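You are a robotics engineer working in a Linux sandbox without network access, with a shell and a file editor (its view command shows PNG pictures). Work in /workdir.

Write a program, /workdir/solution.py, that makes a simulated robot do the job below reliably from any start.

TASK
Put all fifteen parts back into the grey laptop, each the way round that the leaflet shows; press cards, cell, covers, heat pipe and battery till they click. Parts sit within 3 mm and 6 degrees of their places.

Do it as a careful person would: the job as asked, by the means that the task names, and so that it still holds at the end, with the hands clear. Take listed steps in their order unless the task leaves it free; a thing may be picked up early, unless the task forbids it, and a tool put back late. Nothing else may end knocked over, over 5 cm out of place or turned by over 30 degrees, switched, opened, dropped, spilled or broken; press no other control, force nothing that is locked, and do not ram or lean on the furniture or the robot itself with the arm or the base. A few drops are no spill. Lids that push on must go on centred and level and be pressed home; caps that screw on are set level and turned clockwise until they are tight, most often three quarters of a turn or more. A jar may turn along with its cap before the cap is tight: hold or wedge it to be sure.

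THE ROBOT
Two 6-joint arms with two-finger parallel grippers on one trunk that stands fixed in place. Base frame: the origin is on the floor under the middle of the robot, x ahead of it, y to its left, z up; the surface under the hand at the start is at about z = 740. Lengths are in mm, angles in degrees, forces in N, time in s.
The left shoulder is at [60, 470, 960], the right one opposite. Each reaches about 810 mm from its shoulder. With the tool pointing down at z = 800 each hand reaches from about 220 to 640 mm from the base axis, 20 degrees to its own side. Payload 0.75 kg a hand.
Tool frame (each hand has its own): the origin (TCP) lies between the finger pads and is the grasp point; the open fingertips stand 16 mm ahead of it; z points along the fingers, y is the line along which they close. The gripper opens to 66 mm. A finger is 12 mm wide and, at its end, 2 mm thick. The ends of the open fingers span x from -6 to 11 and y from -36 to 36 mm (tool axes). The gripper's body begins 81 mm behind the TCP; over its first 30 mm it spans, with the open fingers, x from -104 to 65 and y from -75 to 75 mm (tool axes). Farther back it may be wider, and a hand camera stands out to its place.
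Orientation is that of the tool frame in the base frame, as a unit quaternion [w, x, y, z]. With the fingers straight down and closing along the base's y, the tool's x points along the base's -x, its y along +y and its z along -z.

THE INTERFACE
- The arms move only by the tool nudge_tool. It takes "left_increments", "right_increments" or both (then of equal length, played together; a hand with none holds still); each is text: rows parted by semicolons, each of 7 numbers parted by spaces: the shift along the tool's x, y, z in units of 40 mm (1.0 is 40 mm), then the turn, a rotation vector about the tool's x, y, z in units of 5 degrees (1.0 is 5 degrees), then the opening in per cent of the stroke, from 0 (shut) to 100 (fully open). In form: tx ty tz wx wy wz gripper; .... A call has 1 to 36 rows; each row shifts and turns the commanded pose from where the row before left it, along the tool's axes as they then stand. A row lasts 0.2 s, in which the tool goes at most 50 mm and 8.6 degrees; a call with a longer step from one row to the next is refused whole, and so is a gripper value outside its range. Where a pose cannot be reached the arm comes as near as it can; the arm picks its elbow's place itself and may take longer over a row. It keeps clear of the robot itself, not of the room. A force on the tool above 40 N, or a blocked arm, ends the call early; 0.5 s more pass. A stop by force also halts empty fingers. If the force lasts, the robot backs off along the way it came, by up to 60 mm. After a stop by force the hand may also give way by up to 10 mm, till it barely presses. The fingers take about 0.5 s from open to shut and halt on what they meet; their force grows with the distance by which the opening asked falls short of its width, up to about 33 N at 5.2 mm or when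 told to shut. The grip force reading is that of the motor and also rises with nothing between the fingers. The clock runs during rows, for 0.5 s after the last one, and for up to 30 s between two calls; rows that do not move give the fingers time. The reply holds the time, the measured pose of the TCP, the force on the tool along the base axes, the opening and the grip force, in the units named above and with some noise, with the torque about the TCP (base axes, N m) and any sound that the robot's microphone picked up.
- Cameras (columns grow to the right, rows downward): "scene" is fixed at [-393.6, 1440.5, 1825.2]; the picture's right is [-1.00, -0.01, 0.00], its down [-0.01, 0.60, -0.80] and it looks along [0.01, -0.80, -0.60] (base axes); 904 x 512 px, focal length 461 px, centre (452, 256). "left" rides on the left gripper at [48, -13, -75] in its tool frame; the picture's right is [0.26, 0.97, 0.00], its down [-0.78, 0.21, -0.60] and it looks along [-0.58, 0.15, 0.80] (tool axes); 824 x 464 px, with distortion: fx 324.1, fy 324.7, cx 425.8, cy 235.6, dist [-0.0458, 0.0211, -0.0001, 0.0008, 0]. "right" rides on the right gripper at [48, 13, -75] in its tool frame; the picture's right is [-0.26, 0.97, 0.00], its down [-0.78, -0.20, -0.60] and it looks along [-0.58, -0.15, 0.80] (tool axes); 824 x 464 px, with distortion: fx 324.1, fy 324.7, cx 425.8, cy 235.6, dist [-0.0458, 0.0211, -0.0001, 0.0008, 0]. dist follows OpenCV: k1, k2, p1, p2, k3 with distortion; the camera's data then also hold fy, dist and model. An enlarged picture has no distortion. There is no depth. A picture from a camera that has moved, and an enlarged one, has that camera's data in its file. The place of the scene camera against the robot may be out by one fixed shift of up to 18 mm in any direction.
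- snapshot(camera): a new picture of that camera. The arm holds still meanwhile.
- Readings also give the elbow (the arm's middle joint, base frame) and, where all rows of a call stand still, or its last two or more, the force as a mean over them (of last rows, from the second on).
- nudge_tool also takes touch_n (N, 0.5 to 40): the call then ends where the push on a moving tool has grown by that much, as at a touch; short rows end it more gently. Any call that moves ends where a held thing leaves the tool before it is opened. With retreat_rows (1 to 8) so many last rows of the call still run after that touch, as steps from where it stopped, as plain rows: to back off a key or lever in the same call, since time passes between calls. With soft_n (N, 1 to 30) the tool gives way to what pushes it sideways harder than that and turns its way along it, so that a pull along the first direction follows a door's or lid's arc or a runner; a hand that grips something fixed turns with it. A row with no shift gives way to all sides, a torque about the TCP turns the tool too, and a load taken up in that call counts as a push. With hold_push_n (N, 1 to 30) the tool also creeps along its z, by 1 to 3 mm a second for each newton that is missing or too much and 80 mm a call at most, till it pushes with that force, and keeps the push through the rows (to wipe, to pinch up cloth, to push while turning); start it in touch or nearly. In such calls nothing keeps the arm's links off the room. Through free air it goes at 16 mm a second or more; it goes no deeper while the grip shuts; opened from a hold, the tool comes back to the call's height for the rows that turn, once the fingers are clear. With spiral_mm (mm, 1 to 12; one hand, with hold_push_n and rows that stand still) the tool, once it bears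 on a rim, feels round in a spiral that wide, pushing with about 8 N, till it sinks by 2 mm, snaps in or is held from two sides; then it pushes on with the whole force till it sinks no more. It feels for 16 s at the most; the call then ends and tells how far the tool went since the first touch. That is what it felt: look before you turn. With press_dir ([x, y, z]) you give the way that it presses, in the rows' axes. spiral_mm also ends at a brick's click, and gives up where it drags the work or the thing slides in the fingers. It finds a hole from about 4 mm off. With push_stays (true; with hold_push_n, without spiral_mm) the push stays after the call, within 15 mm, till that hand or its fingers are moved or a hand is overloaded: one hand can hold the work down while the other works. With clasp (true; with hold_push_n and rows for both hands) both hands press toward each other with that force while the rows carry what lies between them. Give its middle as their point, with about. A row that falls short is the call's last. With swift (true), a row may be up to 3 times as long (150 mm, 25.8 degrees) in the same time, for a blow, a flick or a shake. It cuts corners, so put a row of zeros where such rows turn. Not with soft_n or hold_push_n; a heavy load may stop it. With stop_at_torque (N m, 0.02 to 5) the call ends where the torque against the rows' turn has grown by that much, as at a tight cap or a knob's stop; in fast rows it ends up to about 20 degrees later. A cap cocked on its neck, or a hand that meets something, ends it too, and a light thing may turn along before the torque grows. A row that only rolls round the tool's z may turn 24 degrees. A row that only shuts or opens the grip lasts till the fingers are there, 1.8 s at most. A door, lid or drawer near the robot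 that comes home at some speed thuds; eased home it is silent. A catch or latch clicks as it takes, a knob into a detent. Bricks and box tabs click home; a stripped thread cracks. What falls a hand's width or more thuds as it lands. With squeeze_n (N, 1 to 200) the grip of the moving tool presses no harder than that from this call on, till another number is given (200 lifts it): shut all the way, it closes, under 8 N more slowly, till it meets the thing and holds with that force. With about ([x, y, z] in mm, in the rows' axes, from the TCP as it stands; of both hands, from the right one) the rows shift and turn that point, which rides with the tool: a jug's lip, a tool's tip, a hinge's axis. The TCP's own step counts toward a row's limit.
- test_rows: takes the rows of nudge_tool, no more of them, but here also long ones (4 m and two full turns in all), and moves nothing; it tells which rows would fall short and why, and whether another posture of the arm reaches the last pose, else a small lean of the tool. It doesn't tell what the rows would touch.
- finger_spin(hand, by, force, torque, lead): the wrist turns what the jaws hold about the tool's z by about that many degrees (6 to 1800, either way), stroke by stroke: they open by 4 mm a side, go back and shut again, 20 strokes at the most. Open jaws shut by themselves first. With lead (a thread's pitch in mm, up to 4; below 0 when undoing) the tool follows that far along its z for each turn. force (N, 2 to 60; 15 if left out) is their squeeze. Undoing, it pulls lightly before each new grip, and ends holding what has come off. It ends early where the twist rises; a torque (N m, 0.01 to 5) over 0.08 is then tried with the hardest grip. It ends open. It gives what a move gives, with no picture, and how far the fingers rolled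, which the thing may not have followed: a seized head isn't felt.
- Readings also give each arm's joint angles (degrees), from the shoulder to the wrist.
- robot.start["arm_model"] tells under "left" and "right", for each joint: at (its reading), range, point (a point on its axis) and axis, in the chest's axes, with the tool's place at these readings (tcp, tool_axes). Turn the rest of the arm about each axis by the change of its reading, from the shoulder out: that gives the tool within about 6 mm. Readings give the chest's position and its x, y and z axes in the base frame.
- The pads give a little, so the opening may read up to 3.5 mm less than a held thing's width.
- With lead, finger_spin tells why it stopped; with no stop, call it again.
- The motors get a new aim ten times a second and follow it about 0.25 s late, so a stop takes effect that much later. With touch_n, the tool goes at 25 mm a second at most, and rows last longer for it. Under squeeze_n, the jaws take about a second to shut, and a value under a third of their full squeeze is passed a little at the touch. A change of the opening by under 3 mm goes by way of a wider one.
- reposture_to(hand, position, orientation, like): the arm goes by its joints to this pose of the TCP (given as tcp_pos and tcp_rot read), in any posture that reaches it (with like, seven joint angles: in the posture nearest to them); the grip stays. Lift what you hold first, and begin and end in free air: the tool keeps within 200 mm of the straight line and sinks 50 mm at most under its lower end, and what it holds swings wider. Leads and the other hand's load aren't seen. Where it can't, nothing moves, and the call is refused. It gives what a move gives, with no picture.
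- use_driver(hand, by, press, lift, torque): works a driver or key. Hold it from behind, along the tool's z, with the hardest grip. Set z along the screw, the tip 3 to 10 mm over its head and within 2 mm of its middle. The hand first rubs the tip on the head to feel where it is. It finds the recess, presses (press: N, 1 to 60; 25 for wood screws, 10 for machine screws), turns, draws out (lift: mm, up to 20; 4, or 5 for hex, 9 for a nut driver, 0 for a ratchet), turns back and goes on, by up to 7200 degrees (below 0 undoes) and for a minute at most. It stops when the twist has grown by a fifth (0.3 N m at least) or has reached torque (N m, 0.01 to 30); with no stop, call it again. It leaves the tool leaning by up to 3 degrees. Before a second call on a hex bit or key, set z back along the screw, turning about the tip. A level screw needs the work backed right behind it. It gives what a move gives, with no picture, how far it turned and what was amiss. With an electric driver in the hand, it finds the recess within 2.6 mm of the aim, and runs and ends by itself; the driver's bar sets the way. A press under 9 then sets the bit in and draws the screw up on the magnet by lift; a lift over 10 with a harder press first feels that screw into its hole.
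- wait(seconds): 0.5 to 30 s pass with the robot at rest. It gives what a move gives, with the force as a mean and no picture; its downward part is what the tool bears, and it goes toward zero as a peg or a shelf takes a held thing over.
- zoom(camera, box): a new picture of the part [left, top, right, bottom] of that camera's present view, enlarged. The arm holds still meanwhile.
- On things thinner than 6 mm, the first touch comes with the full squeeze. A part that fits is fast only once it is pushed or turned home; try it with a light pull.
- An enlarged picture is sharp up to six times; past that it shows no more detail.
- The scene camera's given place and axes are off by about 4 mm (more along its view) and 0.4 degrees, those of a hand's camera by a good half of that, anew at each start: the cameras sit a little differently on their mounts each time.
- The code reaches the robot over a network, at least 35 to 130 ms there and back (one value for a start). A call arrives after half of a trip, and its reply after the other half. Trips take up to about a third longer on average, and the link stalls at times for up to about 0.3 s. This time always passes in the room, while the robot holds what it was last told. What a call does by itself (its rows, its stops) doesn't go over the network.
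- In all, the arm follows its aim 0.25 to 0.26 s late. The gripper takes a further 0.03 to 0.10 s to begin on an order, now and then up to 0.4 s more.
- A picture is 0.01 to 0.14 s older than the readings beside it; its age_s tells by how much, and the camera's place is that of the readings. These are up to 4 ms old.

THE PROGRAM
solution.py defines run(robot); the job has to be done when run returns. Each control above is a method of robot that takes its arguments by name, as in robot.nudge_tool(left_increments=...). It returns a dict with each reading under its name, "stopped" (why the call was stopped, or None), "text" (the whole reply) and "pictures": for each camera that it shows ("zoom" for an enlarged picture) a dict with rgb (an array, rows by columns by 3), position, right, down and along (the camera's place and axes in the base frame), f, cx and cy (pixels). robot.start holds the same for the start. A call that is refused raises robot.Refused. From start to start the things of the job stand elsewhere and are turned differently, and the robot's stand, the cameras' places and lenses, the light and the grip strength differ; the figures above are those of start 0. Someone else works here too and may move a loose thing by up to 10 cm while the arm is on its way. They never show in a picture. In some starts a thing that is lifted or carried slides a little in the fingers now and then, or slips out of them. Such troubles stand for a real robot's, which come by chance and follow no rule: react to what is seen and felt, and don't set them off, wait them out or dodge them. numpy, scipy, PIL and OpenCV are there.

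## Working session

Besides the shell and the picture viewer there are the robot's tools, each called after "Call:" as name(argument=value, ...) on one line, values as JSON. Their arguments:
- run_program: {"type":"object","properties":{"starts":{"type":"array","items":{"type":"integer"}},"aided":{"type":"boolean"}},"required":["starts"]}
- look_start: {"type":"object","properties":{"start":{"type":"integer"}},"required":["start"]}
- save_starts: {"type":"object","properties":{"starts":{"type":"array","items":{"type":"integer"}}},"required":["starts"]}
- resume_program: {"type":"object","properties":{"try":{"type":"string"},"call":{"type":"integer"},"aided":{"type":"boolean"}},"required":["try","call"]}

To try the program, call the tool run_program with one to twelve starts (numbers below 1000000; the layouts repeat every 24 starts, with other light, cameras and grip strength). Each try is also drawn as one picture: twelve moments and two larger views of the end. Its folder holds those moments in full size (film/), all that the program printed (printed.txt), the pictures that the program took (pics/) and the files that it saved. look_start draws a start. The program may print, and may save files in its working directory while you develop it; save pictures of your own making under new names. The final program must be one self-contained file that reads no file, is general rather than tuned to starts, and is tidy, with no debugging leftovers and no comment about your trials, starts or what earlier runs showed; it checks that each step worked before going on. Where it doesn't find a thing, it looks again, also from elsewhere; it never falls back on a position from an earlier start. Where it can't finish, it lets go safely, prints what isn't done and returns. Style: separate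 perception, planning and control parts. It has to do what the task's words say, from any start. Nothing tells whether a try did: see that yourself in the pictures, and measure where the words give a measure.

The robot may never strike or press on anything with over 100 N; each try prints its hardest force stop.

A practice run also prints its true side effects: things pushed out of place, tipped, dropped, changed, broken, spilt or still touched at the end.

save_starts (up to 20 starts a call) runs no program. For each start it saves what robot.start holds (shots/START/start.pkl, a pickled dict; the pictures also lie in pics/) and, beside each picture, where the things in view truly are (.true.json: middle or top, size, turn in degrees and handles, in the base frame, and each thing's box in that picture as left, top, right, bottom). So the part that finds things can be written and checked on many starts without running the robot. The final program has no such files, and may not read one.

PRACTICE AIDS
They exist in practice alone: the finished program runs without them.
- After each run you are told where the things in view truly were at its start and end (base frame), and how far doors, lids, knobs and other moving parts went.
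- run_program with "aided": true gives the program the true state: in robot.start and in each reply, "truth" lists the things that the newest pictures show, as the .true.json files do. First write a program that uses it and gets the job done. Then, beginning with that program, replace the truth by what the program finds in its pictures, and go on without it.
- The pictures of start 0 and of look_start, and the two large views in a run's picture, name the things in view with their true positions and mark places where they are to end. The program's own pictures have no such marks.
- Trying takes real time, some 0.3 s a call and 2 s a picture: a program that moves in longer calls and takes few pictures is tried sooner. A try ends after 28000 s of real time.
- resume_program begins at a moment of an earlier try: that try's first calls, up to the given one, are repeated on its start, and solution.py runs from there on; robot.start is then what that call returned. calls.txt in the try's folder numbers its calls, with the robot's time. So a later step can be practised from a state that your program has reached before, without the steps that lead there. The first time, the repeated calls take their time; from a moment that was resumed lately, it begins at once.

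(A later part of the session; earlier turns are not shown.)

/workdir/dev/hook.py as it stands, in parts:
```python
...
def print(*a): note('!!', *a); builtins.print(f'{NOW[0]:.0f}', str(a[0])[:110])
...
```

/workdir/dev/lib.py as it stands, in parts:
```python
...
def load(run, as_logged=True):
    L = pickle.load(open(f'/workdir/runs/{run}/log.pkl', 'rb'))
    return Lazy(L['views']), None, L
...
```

```bash
cd /workdir && awk '$1>500 && $1<680' runs/018_start55/notes.txt | cut -c1-220; cat /tmp/mv.py; cat dev/hook.py | head -120
```

```text
 501.3 #356     inhand 109 0.93 244 [-0.09  0.14  0.28] [ 1.39  0.35 -0.08] at [482.9 529.5 777.4] tilt 2.3
 501.3 #356   held gap 20.8 tip in part [[-5.8, 0.1, -0.6], [3.9, 0.1, 1.9]] turn [ 1.3 -0.6  0.4]
 504.9 #358     inhand 110 0.88 243 [0.05 0.04 0.13] [ 0.73 -0.38  0.2 ] at [426.9 235.1 784.1] tilt 1.2
 504.9 #358     laptop 110 0.58 792 [-0.87 -0.24  0.38] [ 0.17 -0.39  0.  ] z 752.7
 504.9 #358   land at [-104.7   -15.7     1.95] 0 standoff -0.7
 506.5 #360     inhand 111 0.87 242 [0.01 0.04 0.25] [-0.14 -0.28  0.07] at [426.4 235.4 759.3] tilt 1.1
 506.5 #360     laptop 111 0.64 744 [ 0.34 -0.02 -1.13] [ 0.38  0.09 -0.  ] z 751.5
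 506.5 #360     off [-0.05  0.88  5.75] [ 0.06 -1.13 -0.34]
 513.9 #367     creep 7 [ 1.1 -1.   0.3  0.9 -0.5  0.4] -> [ 0.8  0.   1.   0.1 -0.1  0. ] 0.5
 515.1 #368     heard snap stopped None nudge_tool
 515.1 #368   landed [0.43 0.26 0.45] [ 0.21 -0.3   0.02] latched
 518.1 #371     sight 112 0.79 366 [ 0.34 -0.1   1.05] [-0.03  0.06 -0.16] at [425.9 235.2 754.6] tilt 0.4
 518.1 #371     laptop 112 0.63 820 [0.17 0.32 0.36] [0.17 0.09 0.  ] z 751.9
 518.1 #371   LIES drive card [0.43 0.08 0.63] [ 0.18  0.05 -0.11] latched
 518.1 #371 == done 10
 518.1 #371 == bay 11 shield state 12
 518.1 #371 PICK shield [ 273. -157.  748.] left cost 2.5 pitch 32 spin 0 width 40 at [29.  0.  6.]
 530.7 #374     sight 113 0.98 782 [ 0.03  0.72 -1.01] [-0.18  0.02  0.15] at [ 272.6 -155.9  747. ] tilt 0.2
 532.4 #376     sight 114 0.98 748 [-0.11  0.24 -0.24] [0.26 0.05 0.06] at [ 272.5 -155.7  746.8] tilt 0.1
 532.4 #376     creep 0 [ 1.   0.7 -2.2  0.4 -0.7 -0.4] -> [ 1.   0.7 -2.2  0.4 -0.7 -0.4] 1.4
 534.1 #377 !! shield: row 3 (row 3: the arm would meet the robot's body; short by 4.0 mm and 0.0 degrees)
 551.1 #383   discover [115] 1 [('shield', 272, -155, -64)] missing []
 551.1 #383 PICK shield [ 272. -155.  749.] left cost 5.5 pitch -21 spin 0 width 40 at [ 3. -0.  5.]
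 563.8 #386     sight 116 0.99 591 [ 0.48  0.37 -2.64] [ 0.04 -0.11  0.07] at [ 272.3 -154.5  746.5] tilt 0.1
 565.3 #388     sight 117 0.97 604 [ 0.2  -0.35 -0.22] [-0.05 -0.12 -0.01] at [ 272.5 -154.8  746.2] tilt 0.2
 565.3 #388     creep 0 [-0.2 -0.6  0.7 -0.1 -0.3 -0.3] -> [-0.2 -0.6  0.7 -0.1 -0.3 -0.3] 0.7
 566.9 #390     sight 118 0.94 627 [-0.26  0.31 -0.03] [-0.02  0.03  0.08] at [ 272.2 -154.5  746.2] tilt 0.2
 570.4 #393     creep 3 [ 1.5 -0.8 -0.8 -0.4 -0.3 -0.1] -> [ 0.  -1.5  2.8 -0.3  0.2 -0.5] 5.7
 573.4 #396     inhand 119 0.90 561 [ 0.17 -0.21 -0.25] [-0.34 -0.05 -0.57] at [ 271.8 -154.6  766.5] tilt 0.1
 573.4 #396   held gap 39.1 tip in part [[5.8, -0.0, 4.1], [-3.5, -0.1, 0.5]] turn [ 0.5 -0.2  0.4]
 577.7 #398     inhand 120 0.97 557 [-0.04  0.24  0.13] [ 0.11 -0.1  -0.03] at [474.5 126.8 789. ] tilt 1.3
 577.7 #398     laptop 120 0.65 882 [0.78 0.85 0.06] [-0.27 -0.26 -0.  ] z 752.0
 577.7 #398   land at [ 0.  28.7  0. ] 0 standoff -0.2
 579.8 #400     inhand 121 0.99 559 [0.03 0.03 0.  ] [0.23 0.12 0.04] at [472.4 132.1 758.2] tilt 0.6
 579.8 #400     laptop 121 0.72 1040 [ 0.02 -0.03  0.09] [-0.31 -0.12  0.  ] z 752.0
 579.8 #400     off [-0.15  1.17  6.34] [ 0.85 -0.08  0.18]
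 583.5 #403     creep 3 [ 0.3 -1.1  1.3 -0.2  0.4 -0.2] -> [ 0.6 -0.3  0.7  0.3  0.2 -0.2] 0.5
 584.7 #405     inhand 122 1.00 557 [ 0.01 -0.07  0.02] [ 0.11 -0.55  0.13] at [471.2 132.3 752.8] tilt 0.8
 584.7 #405     laptop 122 0.71 989 [ 0.03 -0.18  0.09] [-0.34 -0.06  0.  ] z 752.1
 584.7 #405     off [-0.58 -0.02  0.88] [ 0.53 -0.72  0.22]
 584.7 #405   landed [-0.58 -0.02  0.88] [ 0.53 -0.72  0.22] 
 586.2 #406     heard snap stopped stopped in row 1 (left hand): the force on the tool passed its limit at 40 N (the readings are from after the stop); the commanded pose is now the measured one nudge_tool
 586.2 #406 !! shield: stopped in row 1 (left hand): the force on the tool passed its limit at 40 N (the readings are from after the stop); the commanded pose is now the measured one
 595.0 #410   discover [123] 1 [('shield', 470, 132, -89)] missing []
 598.6 #412     sight 124 0.99 666 [ 0.48 -0.65  0.22] [ 0.46 -0.33 -0.11] at [470.7 131.1 753.2] tilt 1.0
 598.6 #412     laptop 124 0.71 2373 [-0.48 -0.36 -0.28] [-0.11  0.03 -0.  ] z 751.8
 598.6 #413     sight 125 0.99 665 [ 0.21 -0.08  0.29] [ 0.19 -0.04  0.  ] at [470.9 131.  753.5] tilt 0.8
 598.6 #413     laptop 125 0.71 2377 [ 0.19 -0.05  0.25] [-0.08  0.    0.  ] z 752.1
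 598.6 #413   LIES shield [0.03 0.02 0.04] [ 0.16 -0.02 -0.  ] latched
 598.6 #413 == done 11
 598.6 #413 == bay 12 heat spreader state 13
 598.6 #413 PICK heat spreader [468. 416. 752.] left cost 0.0 pitch 14 spin 0 width 22 at [2. 0. 1.]
 606.5 #415     sight 126 0.91 689 [ 0.8  -1.26  1.3 ] [-0.52 -0.03 -0.01] at [468.9 414.9 753.3] tilt 0.5
 608.2 #417     sight 127 0.94 701 [ 0.05 -0.23 -0.55] [-0.04  0.32  0.  ] at [468.9 414.7 752.7] tilt 0.6
 610.6 #419     creep 2 [ 2.3 -0.2  1.9 -0.4 -0.  -0.4] -> [ 0.8  0.   2.6 -0.4  0.2  0.3] 1.0
 611.8 #421     sight 128 0.92 704 [ 0.07  0.48 -0.06] [-0.12 -0.01 -0.12] at [469.  415.2 752.7] tilt 0.7
 614.4 #423     creep 2 [-0.4  1.5  0.9  0.2 -0.   0.2] -> [-0.4 -0.9 -0.6  0.9 -0.7 -0.2] 1.6
 617.4 #426     inhand 129 0.88 619 [ 0.02 -0.07  0.98] [-0.24 -0.27 -0.21] at [470.  414.4 777.1] tilt 0.8
 617.4 #426   held gap 21.1 tip in part [[-1.9, 0.0, -0.3], [7.8, 0.0, 1.9]] turn [-0.3  1.2  0.1]
 626.7 #429     inhand 130 0.90 621 [-0.16 -0.36 -1.72] [ 0.83 -1.77  0.16] at [426.8 239.  787.1] tilt 2.1
 626.7 #429     laptop 130 0.59 877 [-0.85 -0.51  0.3 ] [ 0.23 -0.31  0.  ] z 752.4
 626.7 #429   land at [-108.7  -15.7    6.7] 0 standoff -2.0
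 628.5 #431     inhand 131 0.93 621 [0.12 0.05 0.52] [ 0.56  0.39 -0.04] at [425.6 241.3 760.2] tilt 0.8
 628.5 #431     laptop 131 0.54 705 [ 0.18 -0.37 -0.34] [ 0.36 -0.11 -0.  ] z 752.0
 628.5 #431     off [-2.23 -0.27  1.74] [0.27 0.54 0.36]
 630.9 #433     creep 2 [ 2.1 -3.2  4.3 -0.8 -0.3 -0.4] -> [ 0.   0.3  0.3 -0.7 -1.   0.4] 0.5
 632.1 #435     inhand 132 0.91 623 [ 0.02 -0.02 -0.04] [ 0.32 -0.65  0.09] at [425.7 238.2 759.5] tilt 0.5
 632.1 #435     laptop 132 0.53 695 [ 0.37  0.51 -0.23] [ 0.46  0.26 -0.  ] z 751.8
 632.1 #435     off [1.17 0.41 0.64] [-0.93 -0.46 -0.76]
 635.9 #438     creep 2 [-3.2  2.6 -6.4  0.9 -0.1  0.7] -> [-0.1 -0.1  1.   0.4 -1.5  0.1] 0.6
 637.1 #439     heard snap stopped None nudge_tool
 637.1 #439   landed [ 0.43  0.69 -0.51] [-1.38 -0.39 -0.32] latched
 640.1 #442     sight 133 0.89 690 [ 0.24 -0.65 -0.31] [ 0.2  -0.18 -0.39] at [425.5 238.7 758.6] tilt 0.7
 640.1 #442     laptop 133 0.59 940 [-0.82 -0.24 -0.43] [ 0.19  0.18 -0.  ] z 751.4
 640.1 #442   LIES heat spreader [0.57 0.04 0.2 ] [ 0.47 -0.09  0.14] latched
 640.1 #442 == done 12
 640.1 #442 == bay 13 heat pipe state 14
 640.1 #442 PICK heat pipe [256. 138. 752.] left cost 0.1 pitch 14 spin 0 width 36 at [2. 0. 0.]
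 643.2 #444     sight 134 0.87 483 [0.88 0.23 0.65] [-1.97  0.43  0.11] at [256.4 138.3 752.7] tilt 2.0
 644.7 #446     sight 135 0.88 458 [ 0.08 -0.14 -0.39] [-0.05 -0.05 -0.08] at [256.5 138.1 752.3] tilt 2.1
 645.9 #447     creep 1 [ 3.5 -2.5  3.7 -0.5 -0.1  0.6] -> [-1.   0.6  1.3 -0.5  0.6  0.1] 1.2
 647.3 #449     sight 136 0.85 443 [-0.12 -0.05 -0.31] [-0.04 -0.23 -0.  ] at [256.4 138.1 752. ] tilt 2.1
 647.3 #449     creep 0 [-0.   1.2 -0.6 -0.2  0.   0.1] -> [-0.   1.2 -0.6 -0.2  0.   0.1] 1.8
 650.6 #452     inhand 137 0.82 318 [-0.12  0.62 -0.42] [ 1.3  -0.6   0.06] at [255.4 139.1 777.2] tilt 1.5
 650.6 #452   held gap 35.1 tip in part [[-1.1, 0.2, 0.3], [8.7, 0.2, 2.6]] turn [1.3 0.8 0.3]
 654.0 #454     inhand 138 0.83 307 [ 0.16 -0.66  1.12] [-1.21  0.3   0.15] at [515.6 130.8 773.3] tilt 1.9
 654.0 #454     laptop 138 0.66 1808 [0.38 1.44 0.81] [-0.6  0.1 -0. ] z 752.2
 654.0 #454   land at [ 0.   77.    1.95] 0 standoff -1.0
 655.6 #456     inhand 139 0.82 308 [-0.06 -0.02 -0.18] [-0.36  0.26 -0.02] at [522.4 130.9 761.3] tilt 0.4
 655.6 #456     laptop 139 0.70 1422 [ 0.37 -0.47 -0.37] [ 0.34 -0.24 -0.  ] z 751.8
 655.6 #456     off [1.3  3.57 7.01] [-0.69  0.08  0.32]
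 659.3 #459     creep 3 [-2.2  0.4 -0.8 -0.3 -1.1 -0.3] -> [ 0.8 -0.   1.7 -0.2 -1.6  0.2] 0.9
 660.5 #461     inhand 140 0.83 309 [-0.08 -0.01 -0.15] [-0.33  0.21 -0.01] at [519.4 131.3 755. ] tilt 1.2
 660.5 #461     laptop 140 0.71 1308 [-0.08  0.13 -0.22] [ 0.35 -0.18  0.  ] z 751.6
 660.5 #461     off [0.92 0.61 0.98] [-1.54  0.29 -0.09]
 660.5 #461   landed [0.92 0.61 0.98] [-1.54  0.29 -0.09] 
 663.9 #464     sight 141 0.83 480 [-0.28  0.04  0.94] [-2.5   0.88 -0.12] at [518.5 132.3 755. ] tilt 2.3
 663.9 #464     laptop 141 0.65 1944 [0.03 0.37 0.25] [ 0.12 -0.1   0.  ] z 751.9
 663.9 #464   LIES heat pipe [ 0.37 -0.32  1.01] [-2.27  0.8  -0.14] 
 668.4 #467     creep 1 [ 2.3  0.1  1.4  0.1 -0.3  0.2] -> [-0.3 -1.1 -0.4  1.8 -1.3 -1.5] 1.2
 670.8 #469     heard snap stopped None nudge_tool
 670.8 #469     lean 6 [-0.2  78.2  10.08] [1.8, -1.6, 10.7]
 671.8 #470     lean 0 [-0.14 78.23 10.23] [-7.7, 4.0, 6.0]
 675.0 #473     sight 142 0.88 476 [ 0.01 -0.31 -1.14] [-1.15  0.78  0.03] at [518.5 132.  753.8] tilt 3.6
 675.0 #473     laptop 142 0.69 2942 [ 0.07 -0.21  0.14] [ 0.35 -0.29  0.  ] z 752.0
 675.0 #473   LIES heat pipe [ 0.2   0.   -1.58] [-1.37  0.97 -0.03] latched
 675.0 #473 == done 13
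 675.0 #473 == bay 14 battery state 15
 675.0 #473 PICK battery [306. 484. 745.] left cost 0.0 pitch 14 spin 0 width 56 at [2. 0. 4.]
 679.3 #475     sight 143 0.90 506 [ 1.91 -0.57 -0.33] [ 0.33  0.59 -0.33] at [308.4 483.3 744.5] tilt 0.7
 679.3 #475     sight 143 0.63 579 [ 3.42 -5.36  5.97] [-0.41 -0.09 -0.06] at [309.9 478.5 750.8] tilt 0.4
exec(open('/workdir/dev/lib.py').read())
L=pickle.load(open(f'/workdir/runs/{sys.argv[1]}/log.pkl','rb'))
for m in L['moves']:
    if int(sys.argv[2])<=m['call']<=int(sys.argv[3]): print(m['call'],m['by'][:6],m['n'],'daim',(m['aim']-m['before'][0]).round(1),'dread',(m['read']-m['before'][1]).round(1),'lag',(m['aim']-m['read']).round(1),'sag',m['sag'].round(1),'q',m['read'].round(0),np.round(m['force']))

# ---- development only
import pickle, time, traceback, base64, zlib, sys, builtins
np.set_printoptions(suppress=True, precision=2, linewidth=200)
LOG, SEEN, MOVES, NOW, CALLS, STATES, TAG, JOB = [], [], [], [0.0], [0], [], [''], []
NOTES, REPLY = open('notes.txt', 'w'), [None]
def note(*a): builtins.print(f'{NOW[0]:6.1f} #{CALLS[0]}', *a, flush=True, file=NOTES)
def print(*a): note('!!', *a); builtins.print(f'{NOW[0]:.0f}', str(a[0])[:110])
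def wrapped(owner, name):
    def deco(f):
        old = owner[name] if isinstance(owner, dict) else getattr(owner, name)
        new = lambda *a, **k: f(old, *a, **k)
        owner.__setitem__(name, new) if isinstance(owner, dict) else setattr(owner, name, new)
    return deco
G = globals()
@wrapped(Arm, 'look')
def _(old, self, *a):
    v = old(self, *a); v.number = len(LOG); s = JOB[0].scene
    LOG.append(dict(side=self.side, jpg=cv2.imencode('.jpg', v.image.astype('u1'), [1, 96])[1], lens=v.lens, joints=v.joints, gap=v.gap, offsets=self.offsets.copy(), mount=self.mount.copy(), given=None, t=NOW[0], tag=TAG[0], by=sys._getframe(2).f_code.co_name + '/' + sys._getframe(3).f_code.co_name, call=CALLS[0],
                    seated=s and {BAYS.index(b): T for b, T in s.seated.items()}, loose=s and [(p.model.name, p.pose) for p in s.loose], laptop=s and s.laptop))
    return v
@wrapped(Arm, 'send')
def _(old, self, aims, rest=0):
    before = self.aim.copy(), self.read.copy()
    try: old(self, aims, rest)
    finally:
        r = REPLY[0] or self.link.robot.start
        MOVES.append(dict(side=self.side, before=before, aim=self.aim.copy(), read=self.read.copy(), n=len(aims), t=r['time_s'], sag=self.sag.copy(), force=r[self.side + '_ft_force'], torque=r[self.side + '_ft_torque'], gap=self.gap, opening=self.opening, call=CALLS[0], by=sys._getframe(2).f_code.co_name))
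@wrapped(Link, 'call')
def _(old, self, control, **k):
    CALLS[0] += 1; r = old(self, control, **k); NOW[0] = r.get('time_s', NOW[0])
    if control != 'zoom': REPLY[0] = r
    if r.get('heard') or r.get('stopped'): note('    heard', r.get('heard'), 'stopped', r.get('stopped'), control)
    return r
def seen(kind, view, model, guess, s):
    SEEN.append((view.number, model.name, s.pose, guess, s.support))
    note('    ' + kind, view.number, f'{s.support:.2f} {s.length:.0f}', s.pose[:3, 3] - guess[:3, 3], rotvec(inv(guess) @ s.pose), 'at', s.pose[:3, 3].round(1), f'tilt {tilt_of(s.pose):.1f}'); return s
@wrapped(G, 'sight')
def _(old, view, model, guess, doubt): return seen('sight', view, model, guess, old(view, model, guess, doubt))
@wrapped(G, 'sight_held')
def _(old, view, model, held): return seen('inhand', view, model, view.tool @ held, old(view, model, held))
LAST = [None]
@wrapped(G, 'fit')
def _(old, *a): LAST[0] = old(*a); return LAST[0]
@wrapped(Scene, 'track_laptop')
def _(old, self, view, *a):
    b = self.laptop
    try: old(self, view, *a)
    finally:
        s = LAST[0]; SEEN.append((view.number, 'laptop', s.pose, b, s.support))
        note('    laptop', view.number, f'{s.support:.2f} {s.length:.0f}', s.pose[:3, 3] - b[:3, 3], rotvec(inv(self.level) @ s.pose), f'z {s.pose[2, 3]:.1f}')
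@wrapped(Scene, 'discover')
def _(old, self, views, models):
    before = list(self.loose); r = old(self, views, models)
    note('  discover', [v.number for v in views], len(models), [(p.model.name, *p.pose[:2, 3].round().astype(int).tolist(), round(yaw_of(p.pose))) for p in self.loose if p not in before], 'missing', [m.name for m in self.wanted()]); return r
@wrapped(G, 'calibrate_joints')
def _(old, arms, *a):
    r = old(arms, *a); note('calibrated', r[0][:3, 3], r[1], [arm.offsets for arm in arms]); return r
@wrapped(Arm, 'creep')
def _(old, self, goal, point, *a):
    c, e = CALLS[0], pose_error(self.tool, goal, point); r = old(self, goal, point, *a)
    note('    creep', CALLS[0] - c, e.round(1), '->', pose_error(self.tool, goal, point).round(1), f'{r:.1f}'); return r
@wrapped(Errand, 'best_pick')
def _(old, self, tried):
    p = old(self, tried)
    if p.side: note('PICK', self.model.name, self.part.pose[:3, 3].round(), p.side, f'cost {p.cost:.1f} pitch {np.degrees(np.arcsin(p.grasp.part_tool()[2, 0])):.0f} spin {p.spin} width {p.grasp.hold.width} at', apply(p.grasp.part_tool(), TIP).round(0))
    return p
@wrapped(Job, 'grip')
def _(old, self, arm, model, lying, pick):
    r = old(self, arm, model, lying, pick); note(f'  held gap {arm.gap}', 'tip in part', apply(inv(r), FINGERTIP).round(1).tolist(), 'turn', rotvec(r @ pick.grasp.part_tool()).round(1)); return r
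LAND = [None, None]
@wrapped(Job, 'land')
def _(old, self, errand, arm, put, held):
    standing = put.standing; note('  land at', standing[:3, 3], round(tilt_of(standing)), f'standoff {errand.standoff(standing @ inv(held), arm.gap + 1):.1f}'); LAND[:] = standing, held
    try: old(self, errand, arm, put, held)
    finally: LAND[0] = None
    e = inv(self.scene.laptop @ standing) @ arm.tool @ LAND[1]; note('  landed', e[:3, 3], rotvec(e), 'latched' * self.link.latched)
@wrapped(Job, 'check_hold')
def _(old, self, arm, model, held):
    r = LAND[1] = old(self, arm, model, held)
    if LAND[0] is not None: e = inv(self.scene.laptop @ LAND[0]) @ arm.tool @ r; note('    off', e[:3, 3], rotvec(e))
    return r
@wrapped(Arm, 'lean')
def _(old, self, force, point, *a):
    old(self, force, point, *a); note('    lean', force, apply(inv(JOB[0].scene.laptop) @ self.tool, point), REPLY[0][self.side + '_ft_force'])
@wrapped(Job, 'inspect')
def _(old, self, arm, part):
    lying = inv(self.scene.level) @ part.pose; r = old(self, arm, part); note('  LIES', part.model.name, (inv(lying) @ r)[:3, 3], rotvec(inv(lying) @ r), 'latched' * self.link.latched); return r
@wrapped(G, 'find_leaflet')
def _(old, views, laptop):
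    r = old(views, laptop); note('leaflet', (inv(laptop) @ r)[:2, 3]); return r
@wrapped(Arm, 'stroke')
def _(old, self, move, force, point):
    b = self.tool; old(self, move, force, point); note('  STROKE', self.side, move, 'went', pose_error(b, self.tool, point), REPLY[0][self.side + '_ft_force'])
@wrapped(Arm, 'haul')
def _(old, self, goal, point):
    b, c = self.tool, CALLS[0]
    try: old(self, goal, point)
    finally: note('  HAUL', self.side, CALLS[0] - c, pose_error(b, goal, point), 'went', pose_error(b, self.tool, point), 'gap', self.gap)
@wrapped(Job, 'refind_laptop')
def _(old, self, *a):
    b = self.scene.laptop; r = old(self, *a); note('  refound laptop', r, self.scene.laptop[:3, 3] - b[:3, 3], f'{yaw_of(inv(b) @ self.scene.laptop):.1f}'); return r
@wrapped(Job, 'draw_laptop_nearer')
def _(old, self): STATES.append(state(self)); note('== haul state', len(STATES) - 1); old(self)
@wrapped(Job, 'refit')
def _(old, self, bay):
    if bay in self.scene.seated: return
    STATES.append(state(self)); TAG[0] = BAYS.index(bay); note('== bay', TAG[0], bay.model.name, 'state', len(STATES) - 1); old(self, bay)
    note('== done' if bay in self.scene.seated else '== FAILED', TAG[0])
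@wrapped(Job, '__init__')
def _(old, self, robot): JOB[:] = [self]; old(self, robot)
def dump(**extra): pickle.dump(dict(views=LOG, seen=SEEN, moves=MOVES, states=STATES, **extra), open('log.pkl', 'wb'))
def state(job):
    s = job.scene
    return dict(calls=CALLS[0], bay=len(STATES), arms={k: {n: v for n, v in a.__dict__.items() if n != 'link'} for k, a in job.arms.items()},
                busy=job.busy and job.busy.side, laptop=s.laptop, leaflet=s.leaflet, first_place=s.first_place, loose=[(p.model.name, p.pose) for p in s.loose], seated={BAYS.index(b): T for b, T in s.seated.items()})
def restore(robot, st):
    job = Job.__new__(Job); job.arms = {}; job.link = Link(robot); CALLS[0] = st['calls']; models = {b.model.name: b.model for b in BAYS}; JOB[:] = [job]
    for k, d in st['arms'].items():
        a = job.arms[k] = Arm.__new__(Arm); a.link = job.link; a.__dict__.update(d)
```

```bash
cd /workdir && ls shots | head -30; ls shots/0 shots/0/pics; python - <<'E'
import json
d=json.load(open('/workdir/shots/0/pics/000_scene.true.json'))
print(type(d), len(d))
for x in (d if isinstance(d,list) else d.get('things',[]))[:22]: print(json.dumps(x)[:260])
E
cat dev/show.py | head -30; ls pics | head -40
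```

```text
0
1
10
11
12
13
14
15
16
17
18
19
2
20
21
22
23
3
4
5
6
7
8
9
shots/0:
pics
start.pkl

shots/0/pics:
000_left.json
000_left.png
000_left.true.json
000_right.json
000_right.png
000_right.true.json
000_scene.json
000_scene.png
000_scene.true.json
<class 'dict'> 2
{"name": "laptop touchpad", "centre": [382.0, 434.0, 754.0], "size": [96.0, 54.0, 4.0], "yaw": -91.0, "tilt": 0, "foot_top_z": [752.0, 756.0], "box": [193, 326, 224, 350]}
{"name": "laptop speaker", "centre": [297.0, 396.0, 750.0], "size": [24.0, 62.0, 10.0], "yaw": 62.0, "tilt": 0, "foot_top_z": [745.0, 755.0], "box": [231, 324, 250, 337]}
{"name": "laptop speaker", "centre": [657.0, -291.0, 745.0], "size": [24.0, 62.0, 10.0], "yaw": -160.0, "tilt": 0, "foot_top_z": [740.0, 750.0]}
{"name": "cooling fan", "centre": [700.0, 305.0, 744.0], "size": [54.0, 54.0, 9.0], "yaw": 60.0, "tilt": 0, "foot_top_z": [740.0, 749.0], "box": [120, 303, 145, 320]}
{"name": "cooling fan", "centre": [536.0, -216.0, 749.0], "size": [54.0, 54.0, 9.0], "yaw": -114.0, "tilt": 0, "foot_top_z": [745.0, 754.0], "box": [229, 220, 248, 231]}
{"name": "green memory module", "centre": [373.0, -244.0, 754.0], "size": [70.0, 30.0, 4.0], "yaw": -85.0, "tilt": 0, "foot_top_z": [752.0, 756.0], "box": [275, 217, 284, 226]}
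{"name": "green memory module", "centre": [378.0, -347.0, 754.0], "size": [70.0, 30.0, 4.0], "yaw": -89.0, "tilt": 0, "foot_top_z": [752.0, 756.0], "box": [279, 205, 290, 214]}
{"name": "black drive card", "centre": [462.0, 435.0, 754.0], "size": [80.0, 22.0, 4.0], "yaw": -89.0, "tilt": 0, "foot_top_z": [752.0, 756.0], "box": [173, 329, 192, 348]}
{"name": "white wireless card", "centre": [527.0, 296.0, 754.0], "size": [30.0, 22.0, 4.0], "yaw": -91.0, "tilt": 0, "foot_top_z": [752.0, 756.0], "box": [178, 304, 189, 311]}
{"name": "clock cell", "centre": [528.0, 361.0, 754.0], "size": [20.0, 20.0, 3.0], "yaw": -91.0, "tilt": 0, "foot_top_z": [752.0, 755.0]}
{"name": "red port board", "centre": [533.0, -288.0, 756.0], "size": [44.0, 30.0, 8.0], "yaw": -84.0, "tilt": 0, "foot_top_z": [752.0, 760.0]}
{"name": "copper heat pipe", "centre": [266.0, -1.0, 754.0], "size": [293.0, 52.0, 10.0], "yaw": -86.0, "tilt": 0, "foot_top_z": [749.0, 759.0], "box": [271, 233, 295, 281]}
{"name": "blue heat spreader", "centre": [460.0, 322.0, 754.0], "size": [66.0, 22.0, 5.0], "yaw": -93.0, "tilt": 0, "foot_top_z": [752.0, 757.0], "box": [191, 305, 208, 320]}
{"name": "perforated shield", "centre": [268.0, -264.0, 749.0], "size": [160.0, 40.0, 8.0], "yaw": 80.0, "tilt": 0, "foot_top_z": [745.0, 753.0], "box": [292, 210, 316, 231]}
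{"name": "slim battery", "centre": [306.0, 293.0, 749.0], "size": [196.0, 56.0, 9.0], "yaw": 164.0, "tilt": 0, "foot_top_z": [745.0, 754.0], "box": [219, 297, 274, 320]}
{"name": "wide parts board", "centre": [416.0, 378.0, 746.0], "size": [236.0, 320.0, 12.0], "yaw": -91.0, "tilt": 0, "foot_top_z": [740.0, 752.0], "box": [137, 302, 268, 357]}
exec(open('/workdir/dev/lib.py').read())
"show.py [-cX0,Y0,X1,Y1] [-zZOOM] [-p] run views... [run views...]"
M = {b.model.name: b.model for b in BAYS}
args = sys.argv[1:]; ims = []; crop = None; plain = '-p' in args; z = 1
for a in args:
    if a.startswith('-c'): crop = [int(x) for x in a[2:].split(',')]
    elif a.startswith('-z'): z = float(a[2:])
for a in args:
    if a.startswith('-'): pass
    elif 'start' in a: views, arms, L = load(a, True); run = a
    else:
        k = int(a); v = views[k]; items = []; cov = []
        for s in L['seen']:
            if s[0] == k and s[1] != 'laptop': items = [(M[s[1]].prisms, s[2])]; cov = [(M[s[1]], s[2])]
        for s in L['seen']:
            if s[0] == k and s[1] == 'laptop':
                sc = Scene(s[2]); sc.seated = {BAYS[i]: T for i, T in L['views'][k]['seated'].items()}; items.append((sc.laptop_prisms(), s[2], cov))
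        im = draw(v, [] if plain else items, z, 1.2)
        if crop: im = im[int(crop[1]*z):int(crop[3]*z), int(crop[0]*z):int(crop[2]*z)].copy()
        ims.append(text(im, f"{run[4:]} {k} {L['views'][k]['by']}"))
montage('/tmp/a.png', ims, max(1, 1700 // ims[0].shape[1]))
```

```bash
cd /workdir && cat src/40_scene.py
```

```text
# ---------------------------------------------------------------- perception: the scene

TABLE, BOARD, LAPTOP_LEVEL, PEDESTAL = 740.0, 745.0, 751.3, 752.0
WORKPLACE = (590, 330)    # how far to the side of the laptop, and before or behind it, a part of it may lie
TRUSTED = 0.55            # the share of its edges from which a thing counts as seen
LEAFLET_HALF, LEAFLET_RISE, LEAFLET_LEAN = 213.0, 257.0, 153.0


@dataclass(eq=False)
class Part:
    model: Model
    pose: np.ndarray
    inspected: bool = False    # whether it was tried in its bay as it lies now


def backing(model, sighting):
    """How well the edges in a picture bear out a sighting; not at all if too little of the part is in view."""
    return sighting.support * (sighting.length > 0.45 * min(sum(model.size[:2]), 150) and tilt_of(sighting.pose) < 50)


def trusted(model, sighting):
    if backing(model, sighting) < TRUSTED:
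        raise Trouble(f'the {model.name} is not where it should be')
    return sighting.pose


def merit(view, model, sighting):
    """How well a sighting matches the model in shape and colour: a true one comes to 0.5 or more."""
    return backing(model, sighting) - colour_error(view, model.prisms, sighting.pose)


def twin_turns(model):
    """The turns after which a part's outline looks the same though the part does not."""
    return np.arange(0, model.period or 1, 360 if model is HEAT_PIPE else 90 if model.size[0] == model.size[1] else 180)


def fit_part(view, model, guess, spread, reach):
    """Like fit; a pattern on the part can hold a fit some steps off, so the next steps are tried as well."""
    best = fit(view, model.prisms, guess, spread, reach)
    for way in (-1, 1) if model.repeat and best.support > 0.5 else ():
        step = shift(*np.multiply(way, model.repeat))
        while backing(model, other := fit(view, model.prisms, best.pose @ step, spread, 1.5)) > best.support + 0.015:
            best = other
    return best


def search(view, model, plane, extent, count):
    """The things on a plane that look most like a part, as (merit, sighting)."""
    turns, reach = twin_turns(model), float(np.clip(model.radius / 5, 4, 18))
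    spread, found = (7, 7, 4, 3, 3, 5) if model.period else (3, 3, 3, 1, 1, 1), []
    for guess in candidates(view, model, plane, extent, model.period / len(turns) / 2, count):
        sightings = [fit_part(view, model, guess, spread, reach)]
        if sightings[0].support > 0.3:
            sightings += [fit_part(view, model, guess @ turn(z=angle), spread, reach) for angle in turns[1:]]
            sightings += [fit_part(view, model, rough.pose, (4, 4, 4, 5, 5, 2), 5)
                          for rough in sightings if model.period and 0.45 < rough.support < 0.85]
        found.append(max(((merit(view, model, s), s) for s in sightings), key=lambda pair: pair[0]))
    return found


def sight(view, model, guess, doubt):
    """Measure a part that lies within about doubt (mm) of the guess and is seldom tilted from it."""
    def near(start, within):
        swing = min(5.0, 1 + np.degrees(within / model.radius))
        steady = fit_part(view, model, start, (within, within, min(within, 3), 0.7, 0.7, swing), 2.5 * within)
        if not model.period or steady.support > 0.93:
            return steady
        tilted = fit_part(view, model, steady.pose, (2, 2, 3, 5, 5, swing), 5)
        return tilted if backing(model, tilted) > backing(model, steady) + 0.06 else steady

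    best = near(guess, doubt)
    if backing(model, best) < 0.8 and doubt > 2:
        others = [near(start, 2.5) for start in candidates(view, model, guess, (4 * doubt, 4 * doubt), 15, 2)]
        best = max([best] + others, key=lambda sighting: backing(model, sighting) + 0.05 * (sighting is best))
    return best


def sight_held(view, model, held):
    """Measure a part in the hand, where it can only have slid and swung between the pads."""
    closing, best = np.abs(held[1, :3]), Sighting(view.tool @ held)
    for slide, swing in ((1.5, 2.0), (6.0, 10.0)):
        spread = np.r_[slide - (slide - 0.7) * closing, 1.2 + swing * closing] if model.period else (slide, 0.5, 1, 1, 1, 1)
        seen = fit_part(view, model, view.tool @ held, spread, 3 * slide)
        if backing(model, seen) > backing(model, best) + 0.1:
            best = seen
        if backing(model, best) > 0.8:
            break
    return best


def identify(view, model, guess):
    """The pose of a part near the guess, whichever way round it lies, or None."""
    sightings = [sight(view, model, guess @ turn(z=angle), 5) for angle in twin_turns(model)]
    value, best = max(((merit(view, model, s), s) for s in sightings), key=lambda pair: pair[0])
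    return best.pose if value > 0.5 else None


def overlap(a, b):
    """Whether the middle of either part lies within the other."""
    return any((np.abs(apply(inv(one.pose), other.pose[:3, 3])[:2]) < np.array(one.model.size[:2]) / 2).all()
               for one, other in ((a, b), (b, a)))


def find_laptop(view, around, prisms=LAPTOP.prisms, extent=(200, 200), swing=25, covers=()):
    model = Model('laptop', LAPTOP.size, prisms)
    guesses = candidates(view, model, around, extent, swing, 3) or [around]
    return max((fit(view, prisms, guess, (20, 20, 20, 5, 5, 5), 10, covers) for guess in guesses),
               key=lambda sighting: sighting.support)


def find_leaflet(views, world_laptop):
    """The pose of the middle of the leaflet's lower edge: a pale sheet that leans back behind the laptop."""
    across, up = np.linspace(-LEAFLET_HALF, LEAFLET_HALF, 20), np.linspace(20, 120, 8)
    slope = np.array([0, LEAFLET_LEAN, LEAFLET_RISE]) / math.hypot(LEAFLET_LEAN, LEAFLET_RISE)
    inside = [[x, 0, 0] + 8 * slope for x in across]
    outside = [[x, -12, 0] for x in across]
    for way, height in itertools.product((-1, 1), up):
        inside.append([way * (LEAFLET_HALF - 8), 0, 0] + height * slope)
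        outside.append([way * (LEAFLET_HALF + 12), 0, 0] + height * slope)
    feet = np.array([[x, y, TABLE - LAPTOP_LEVEL] for x in range(-160, 161, 5) for y in range(150, 281, 5)])
    scores = np.zeros(len(feet))
    for view in views:
        least, most = view.image.min(2), view.image.max(2)
        pale = np.where(view.hidden, np.nan, least / (most + 5) * np.minimum(least / 110, 1)).astype(np.float32)
        a, b = (sample(pale, view.pixels(world_laptop, feet[:, None] + points), beyond=(np.nan,))
                for points in (inside, outside))
        scores += np.nansum(a - b, axis=1)
    return world_laptop @ shift(*feet[cv2.blur(scores.reshape(65, -1), (3, 3)).argmax()])


class Scene:
    """What is known of the laptop, the parts in it and the parts that are still loose."""

    def __init__(self, laptop):
        self.laptop = laptop
        self.first_place = self.level
        self.leaflet = self.level @ shift(0, 175, TABLE - LAPTOP_LEVEL)
        self.loose, self.seated = [], {}    # seated: for each filled bay, the part's pose in the laptop's frame
        self.doubted = []                   # finds that could not be picked up

    def surroundings(self):
        """The corners of the blocks to keep clear of behind the laptop: its neighbours, and the leaflet in steps."""
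        steps = [block(-LEAFLET_HALF - 6, LEAFLET_HALF + 6, share * LEAFLET_LEAN - 6, 200,
                       0, (share + 0.03) * LEAFLET_RISE, WHITE) for share in np.arange(0, 1, 0.03)]
        return ([apply(self.first_place, prism.corners()) for prism in NEIGHBOURS]
                + [apply(self.leaflet, step.corners()) for step in steps])

    @property
    def level(self):
        """The laptop's pose on the level table; the measured one carries the errors of the arm that saw it."""
        return shift(*self.laptop[:2, 3], LAPTOP_LEVEL) @ turn(z=yaw_of(self.laptop))

    def settled(self, measured):
        """A part's measured pose as it counts for planning."""
        if self.in_laptop(measured[:3, 3]):
            return self.level @ inv(self.laptop) @ measured
        return shift(*measured[:2, 3], np.clip(measured[2, 3] + 2, TABLE, PEDESTAL)) @ turn(z=yaw_of(measured))

    def laptop_prisms(self):
        return LAPTOP.prisms + [prism.moved(lying) for bay, lying in self.seated.items() for prism in bay.model.prisms]

    def missing(self, model):
        """How many parts of a kind are neither seated nor known to lie somewhere."""
        return (sum(bay.model is model and bay not in self.seated for bay in BAYS)
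                - sum(part.model is model for part in self.loose))

    def wanted(self):
        """The kinds of part that are missing."""
        return [model for model in dict.fromkeys(bay.model for bay in BAYS) if self.missing(model) > 0]

    def in_laptop(self, position):
        return (np.abs(apply(inv(self.laptop), position)[:2]) < np.array(LAPTOP.size[:2]) / 2).all()

    def covers(self):
        return [(part.model, part.pose) for part in self.loose if self.in_laptop(part.pose[:3, 3])]

    def track_laptop(self, view, covers):
        """Measure the laptop anew in a close picture."""
        seen = fit(view, self.laptop_prisms(), self.level, (3, 3, 2, 0.5, 0.5, 0.8), 9, covers + self.covers())
        unmoved = norm(seen.pose[:3, 3] - self.laptop[:3, 3]) < 3
        if seen.support < (0.75 * TRUSTED if unmoved else TRUSTED) or seen.length < 60:
            raise Trouble('the laptop is not where it should be')
        self.laptop = seen.pose

    def credit(self, part):
        """What a part's place adds to the merit of its sighting: the leaflet's pictures of parts are not to count."""
        u, v, _ = apply(inv(self.leaflet), part.pose[:3, 3])
        if (abs(u) < LEAFLET_HALF and v > 15) or (np.abs(apply(inv(self.laptop), part.pose[:3, 3])[:2]) > WORKPLACE).any():
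            return -1.0
        return -0.07 * sum(other.model is part.model and overlap(part, other) for other in self.doubted)

    def discover(self, views, models):
        """Add the missing parts of these kinds that the pictures show."""
        found = []
        for view, model in itertools.product(views, models):
            eye, ahead = view.camera[:3, 3], view.camera[:3, :3] @ np.linalg.inv(view.lens) @ [412, 230, 1]
            middle = eye + ahead * (BOARD - eye[2]) / ahead[2]
            plane = shift(*middle[:2], BOARD + 2) @ turn(z=np.degrees(np.arctan2(view.camera[1, 0], view.camera[0, 0])))
            reach = np.minimum(norm(middle - eye) / view.lens[0, 0] * np.array([412, 260]), 450)
            for value, sighting in search(view, model, plane, reach, 2 + 2 * self.missing(model)):
                part = Part(model, self.settled(sighting.pose))
                value += self.credit(part)
                if value > (0.58 if model.period else 0.66) and sighting.length > 0.9 * sum(model.size[:2]):
                    found.append((value * sighting.length ** 0.25, part))
        taken = [Part(bay.model, self.laptop @ lying) for bay, lying in self.seated.items()]
        for _, part in sorted(found, key=lambda pair: -pair[0]):
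            if (self.missing(part.model) > 0 and not any(overlap(part, other) for other in self.loose)
                    and not any(overlap(part, other) and other.model is part.model for other in taken)):
                self.loose.append(part)
```

```bash
cd /workdir && export OMP_NUM_THREADS=1; ls runs | head -20; ls runs/001*/pics 2>/dev/null | head -40; ls /tmp/*.png | head -40
```

```text
003_start1
004_start0
005_start0
006_start0
007_start0
008_start0
009_start0
009_start13
009_start2
009_start4
010_start11
010_start20
011_start11
012_start11
013_start0
013_start1
013_start11
013_start20
014_start13
014_start14
/tmp/a.png
/tmp/b.png
/tmp/c.png
/tmp/m.png
/tmp/m2.png
/tmp/o.png
/tmp/sc0.png
/tmp/sc1.png
```

```bash
cd /workdir && export OMP_NUM_THREADS=1; python dev/show.py -p 018_start48 0 1 5 8 && echo ok; grep -n "sight" runs/018_start48/notes.txt | head -8 | cut -c1-120
```

```text
ok
8:  92.3 #34     sight 15 0.97 324 [-0.1  -0.66 -3.21] [-0.24 -0.09  0.22] at [293.  397.8 745.4] tilt 0.3
9:  93.8 #36     sight 16 0.98 324 [-0.06 -0.01 -0.14] [-0.01  0.17  0.02] at [292.9 397.8 745.3] tilt 0.3
11:  95.4 #38     sight 17 0.97 325 [-0.25  0.    0.12] [-0.07  0.02  0.07] at [292.7 397.8 745.4] tilt 0.3
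26: 113.0 #55     sight 22 0.92 291 [ 0.27  0.33 -0.34] [-0.53  0.   -0.07] at [369.5 168.8 749.5] tilt 0.4
32: 122.5 #58     sight 23 0.89 325 [-4.72 -1.31  2.33] [-0.99  0.19 -0.12] at [ 655.2 -289.7  742.3] tilt 1.0
33: 124.0 #60     sight 24 0.92 325 [0.28 0.14 0.47] [ 0.16  0.39 -0.07] at [ 655.4 -289.5  742.8] tilt 1.0
35: 125.4 #62     sight 25 0.95 283 [-0.24  0.09  0.1 ] [0.09 0.18 0.06] at [ 655.2 -289.4  742.9] tilt 1.1
50: 145.9 #79     sight 30 0.91 325 [-0.65 -0.05 -1.1 ] [-0.34  1.21  0.16] at [ 369.6 -105.   747.5] tilt 1.0
```

View /tmp/a.png

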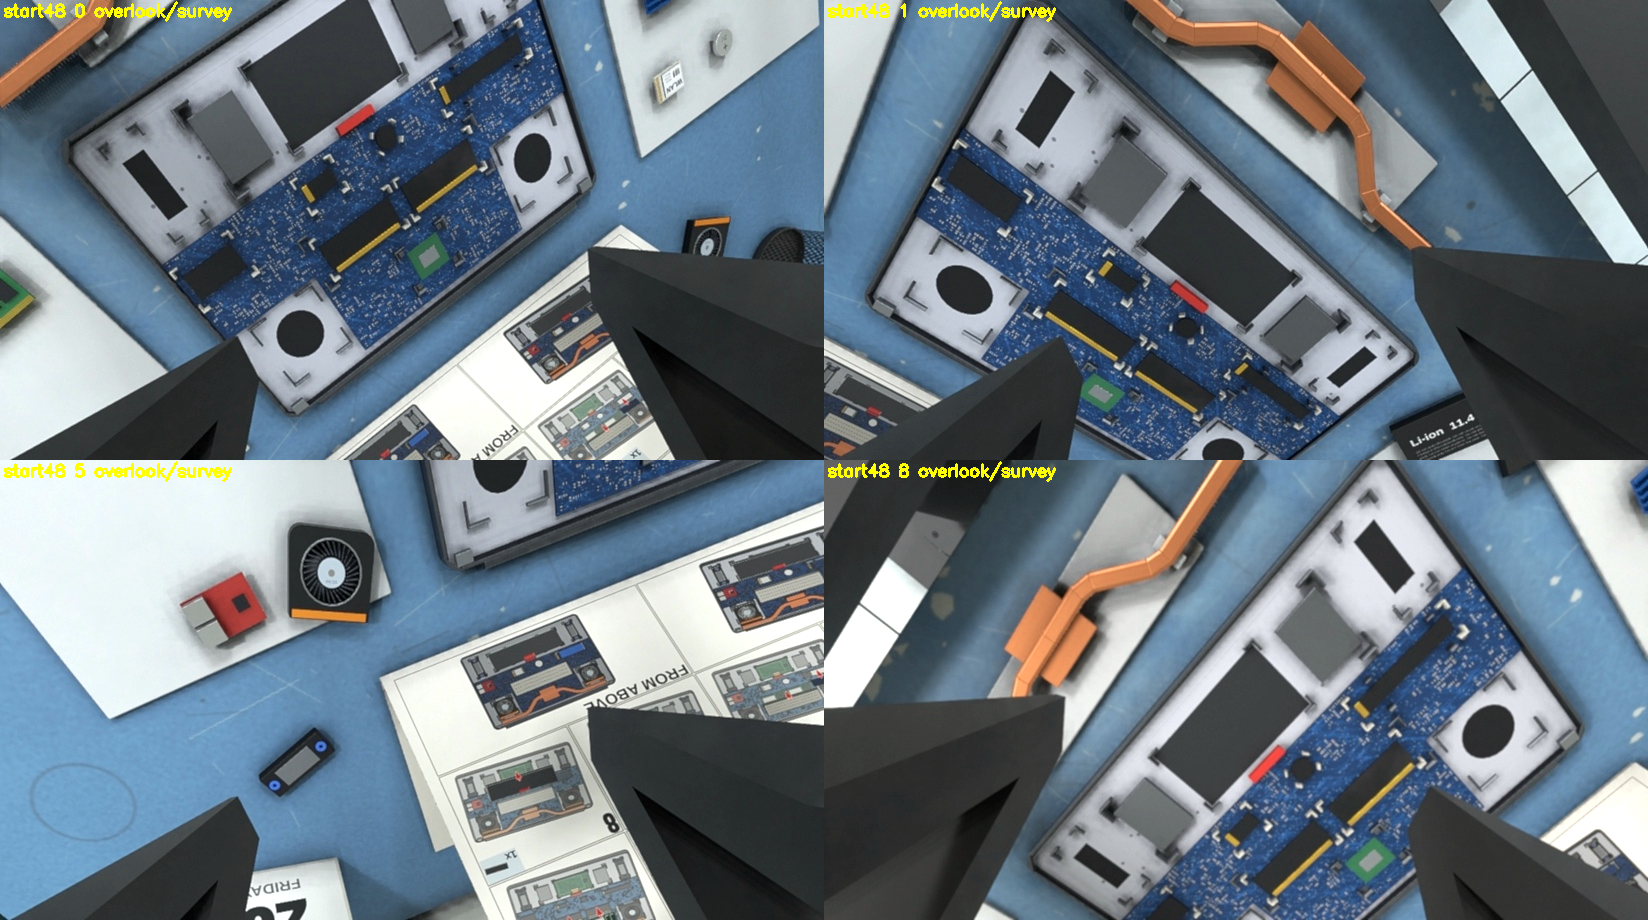

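```bash
cd /workdir && export OMP_NUM_THREADS=1; grep -n -A2 "PICK \(speaker\|shield\|heat spreader\|clock cell\)" runs/018_start56/notes.txt | grep sight | cut -c1-60; tail -8 runs/018_start56/notes.txt | cut -c1-150
```

```text
8-  96.3 #35     sight 15 0.94 325 [-5.71  2.37 -0.95] [0.28
9-  97.7 #37     sight 16 0.97 325 [-0.06 -0.42  0.18] [-0.0
32- 129.8 #58     sight 23 0.98 325 [-0.24  0.93 -2.81] [-0.
33- 131.1 #60     sight 24 0.97 325 [-0.16  0.07  0.34] [-0.
243- 385.0 #264     sight 87 0.98 63 [-1.01  0.27 -2.48] [-0
244- 386.2 #266     sight 88 0.96 63 [0.   0.15 1.  ] [ 0.  
297- 459.1 #326     sight 103 0.99 714 [-0.91  1.46 -1.96] [
298- 460.8 #328     sight 104 0.99 673 [-0.07 -0.12 -0.27] [
327- 512.0 #362     sight 112 0.93 701 [-1.46  0.31  1.35] [
328- 513.5 #364     sight 113 0.94 699 [ 0.08  0.   -0.07] [
 632.8 #451     heard snap stopped None nudge_tool
 632.8 #451   landed [-0.52 -0.51  4.38] [-1.52  0.53 -0.6 ] latched
 636.6 #454     sight 134 0.86 480 [-0.99  0.05  3.38] [-1.63 -0.19 -0.52] at [427.3 -22.1 752.3] tilt 0.6
 636.6 #454     laptop 134 0.74 1695 [-1.02 -0.16  1.34] [ 0.46 -0.    0.  ] z 750.3
 636.6 #454   LIES battery [-0.03 -0.   -0.03] [ 0.06  0.25 -0.38] latched
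 636.6 #454 == done 14
 643.6 #456 !! all fifteen parts are fitted
 643.6 #456 cpu 118 views 135
```

```bash
cd /workdir && export OMP_NUM_THREADS=1; python dev/show.py -p 018_start56 16 104 113 134 && echo ok
```

```text
ok
```

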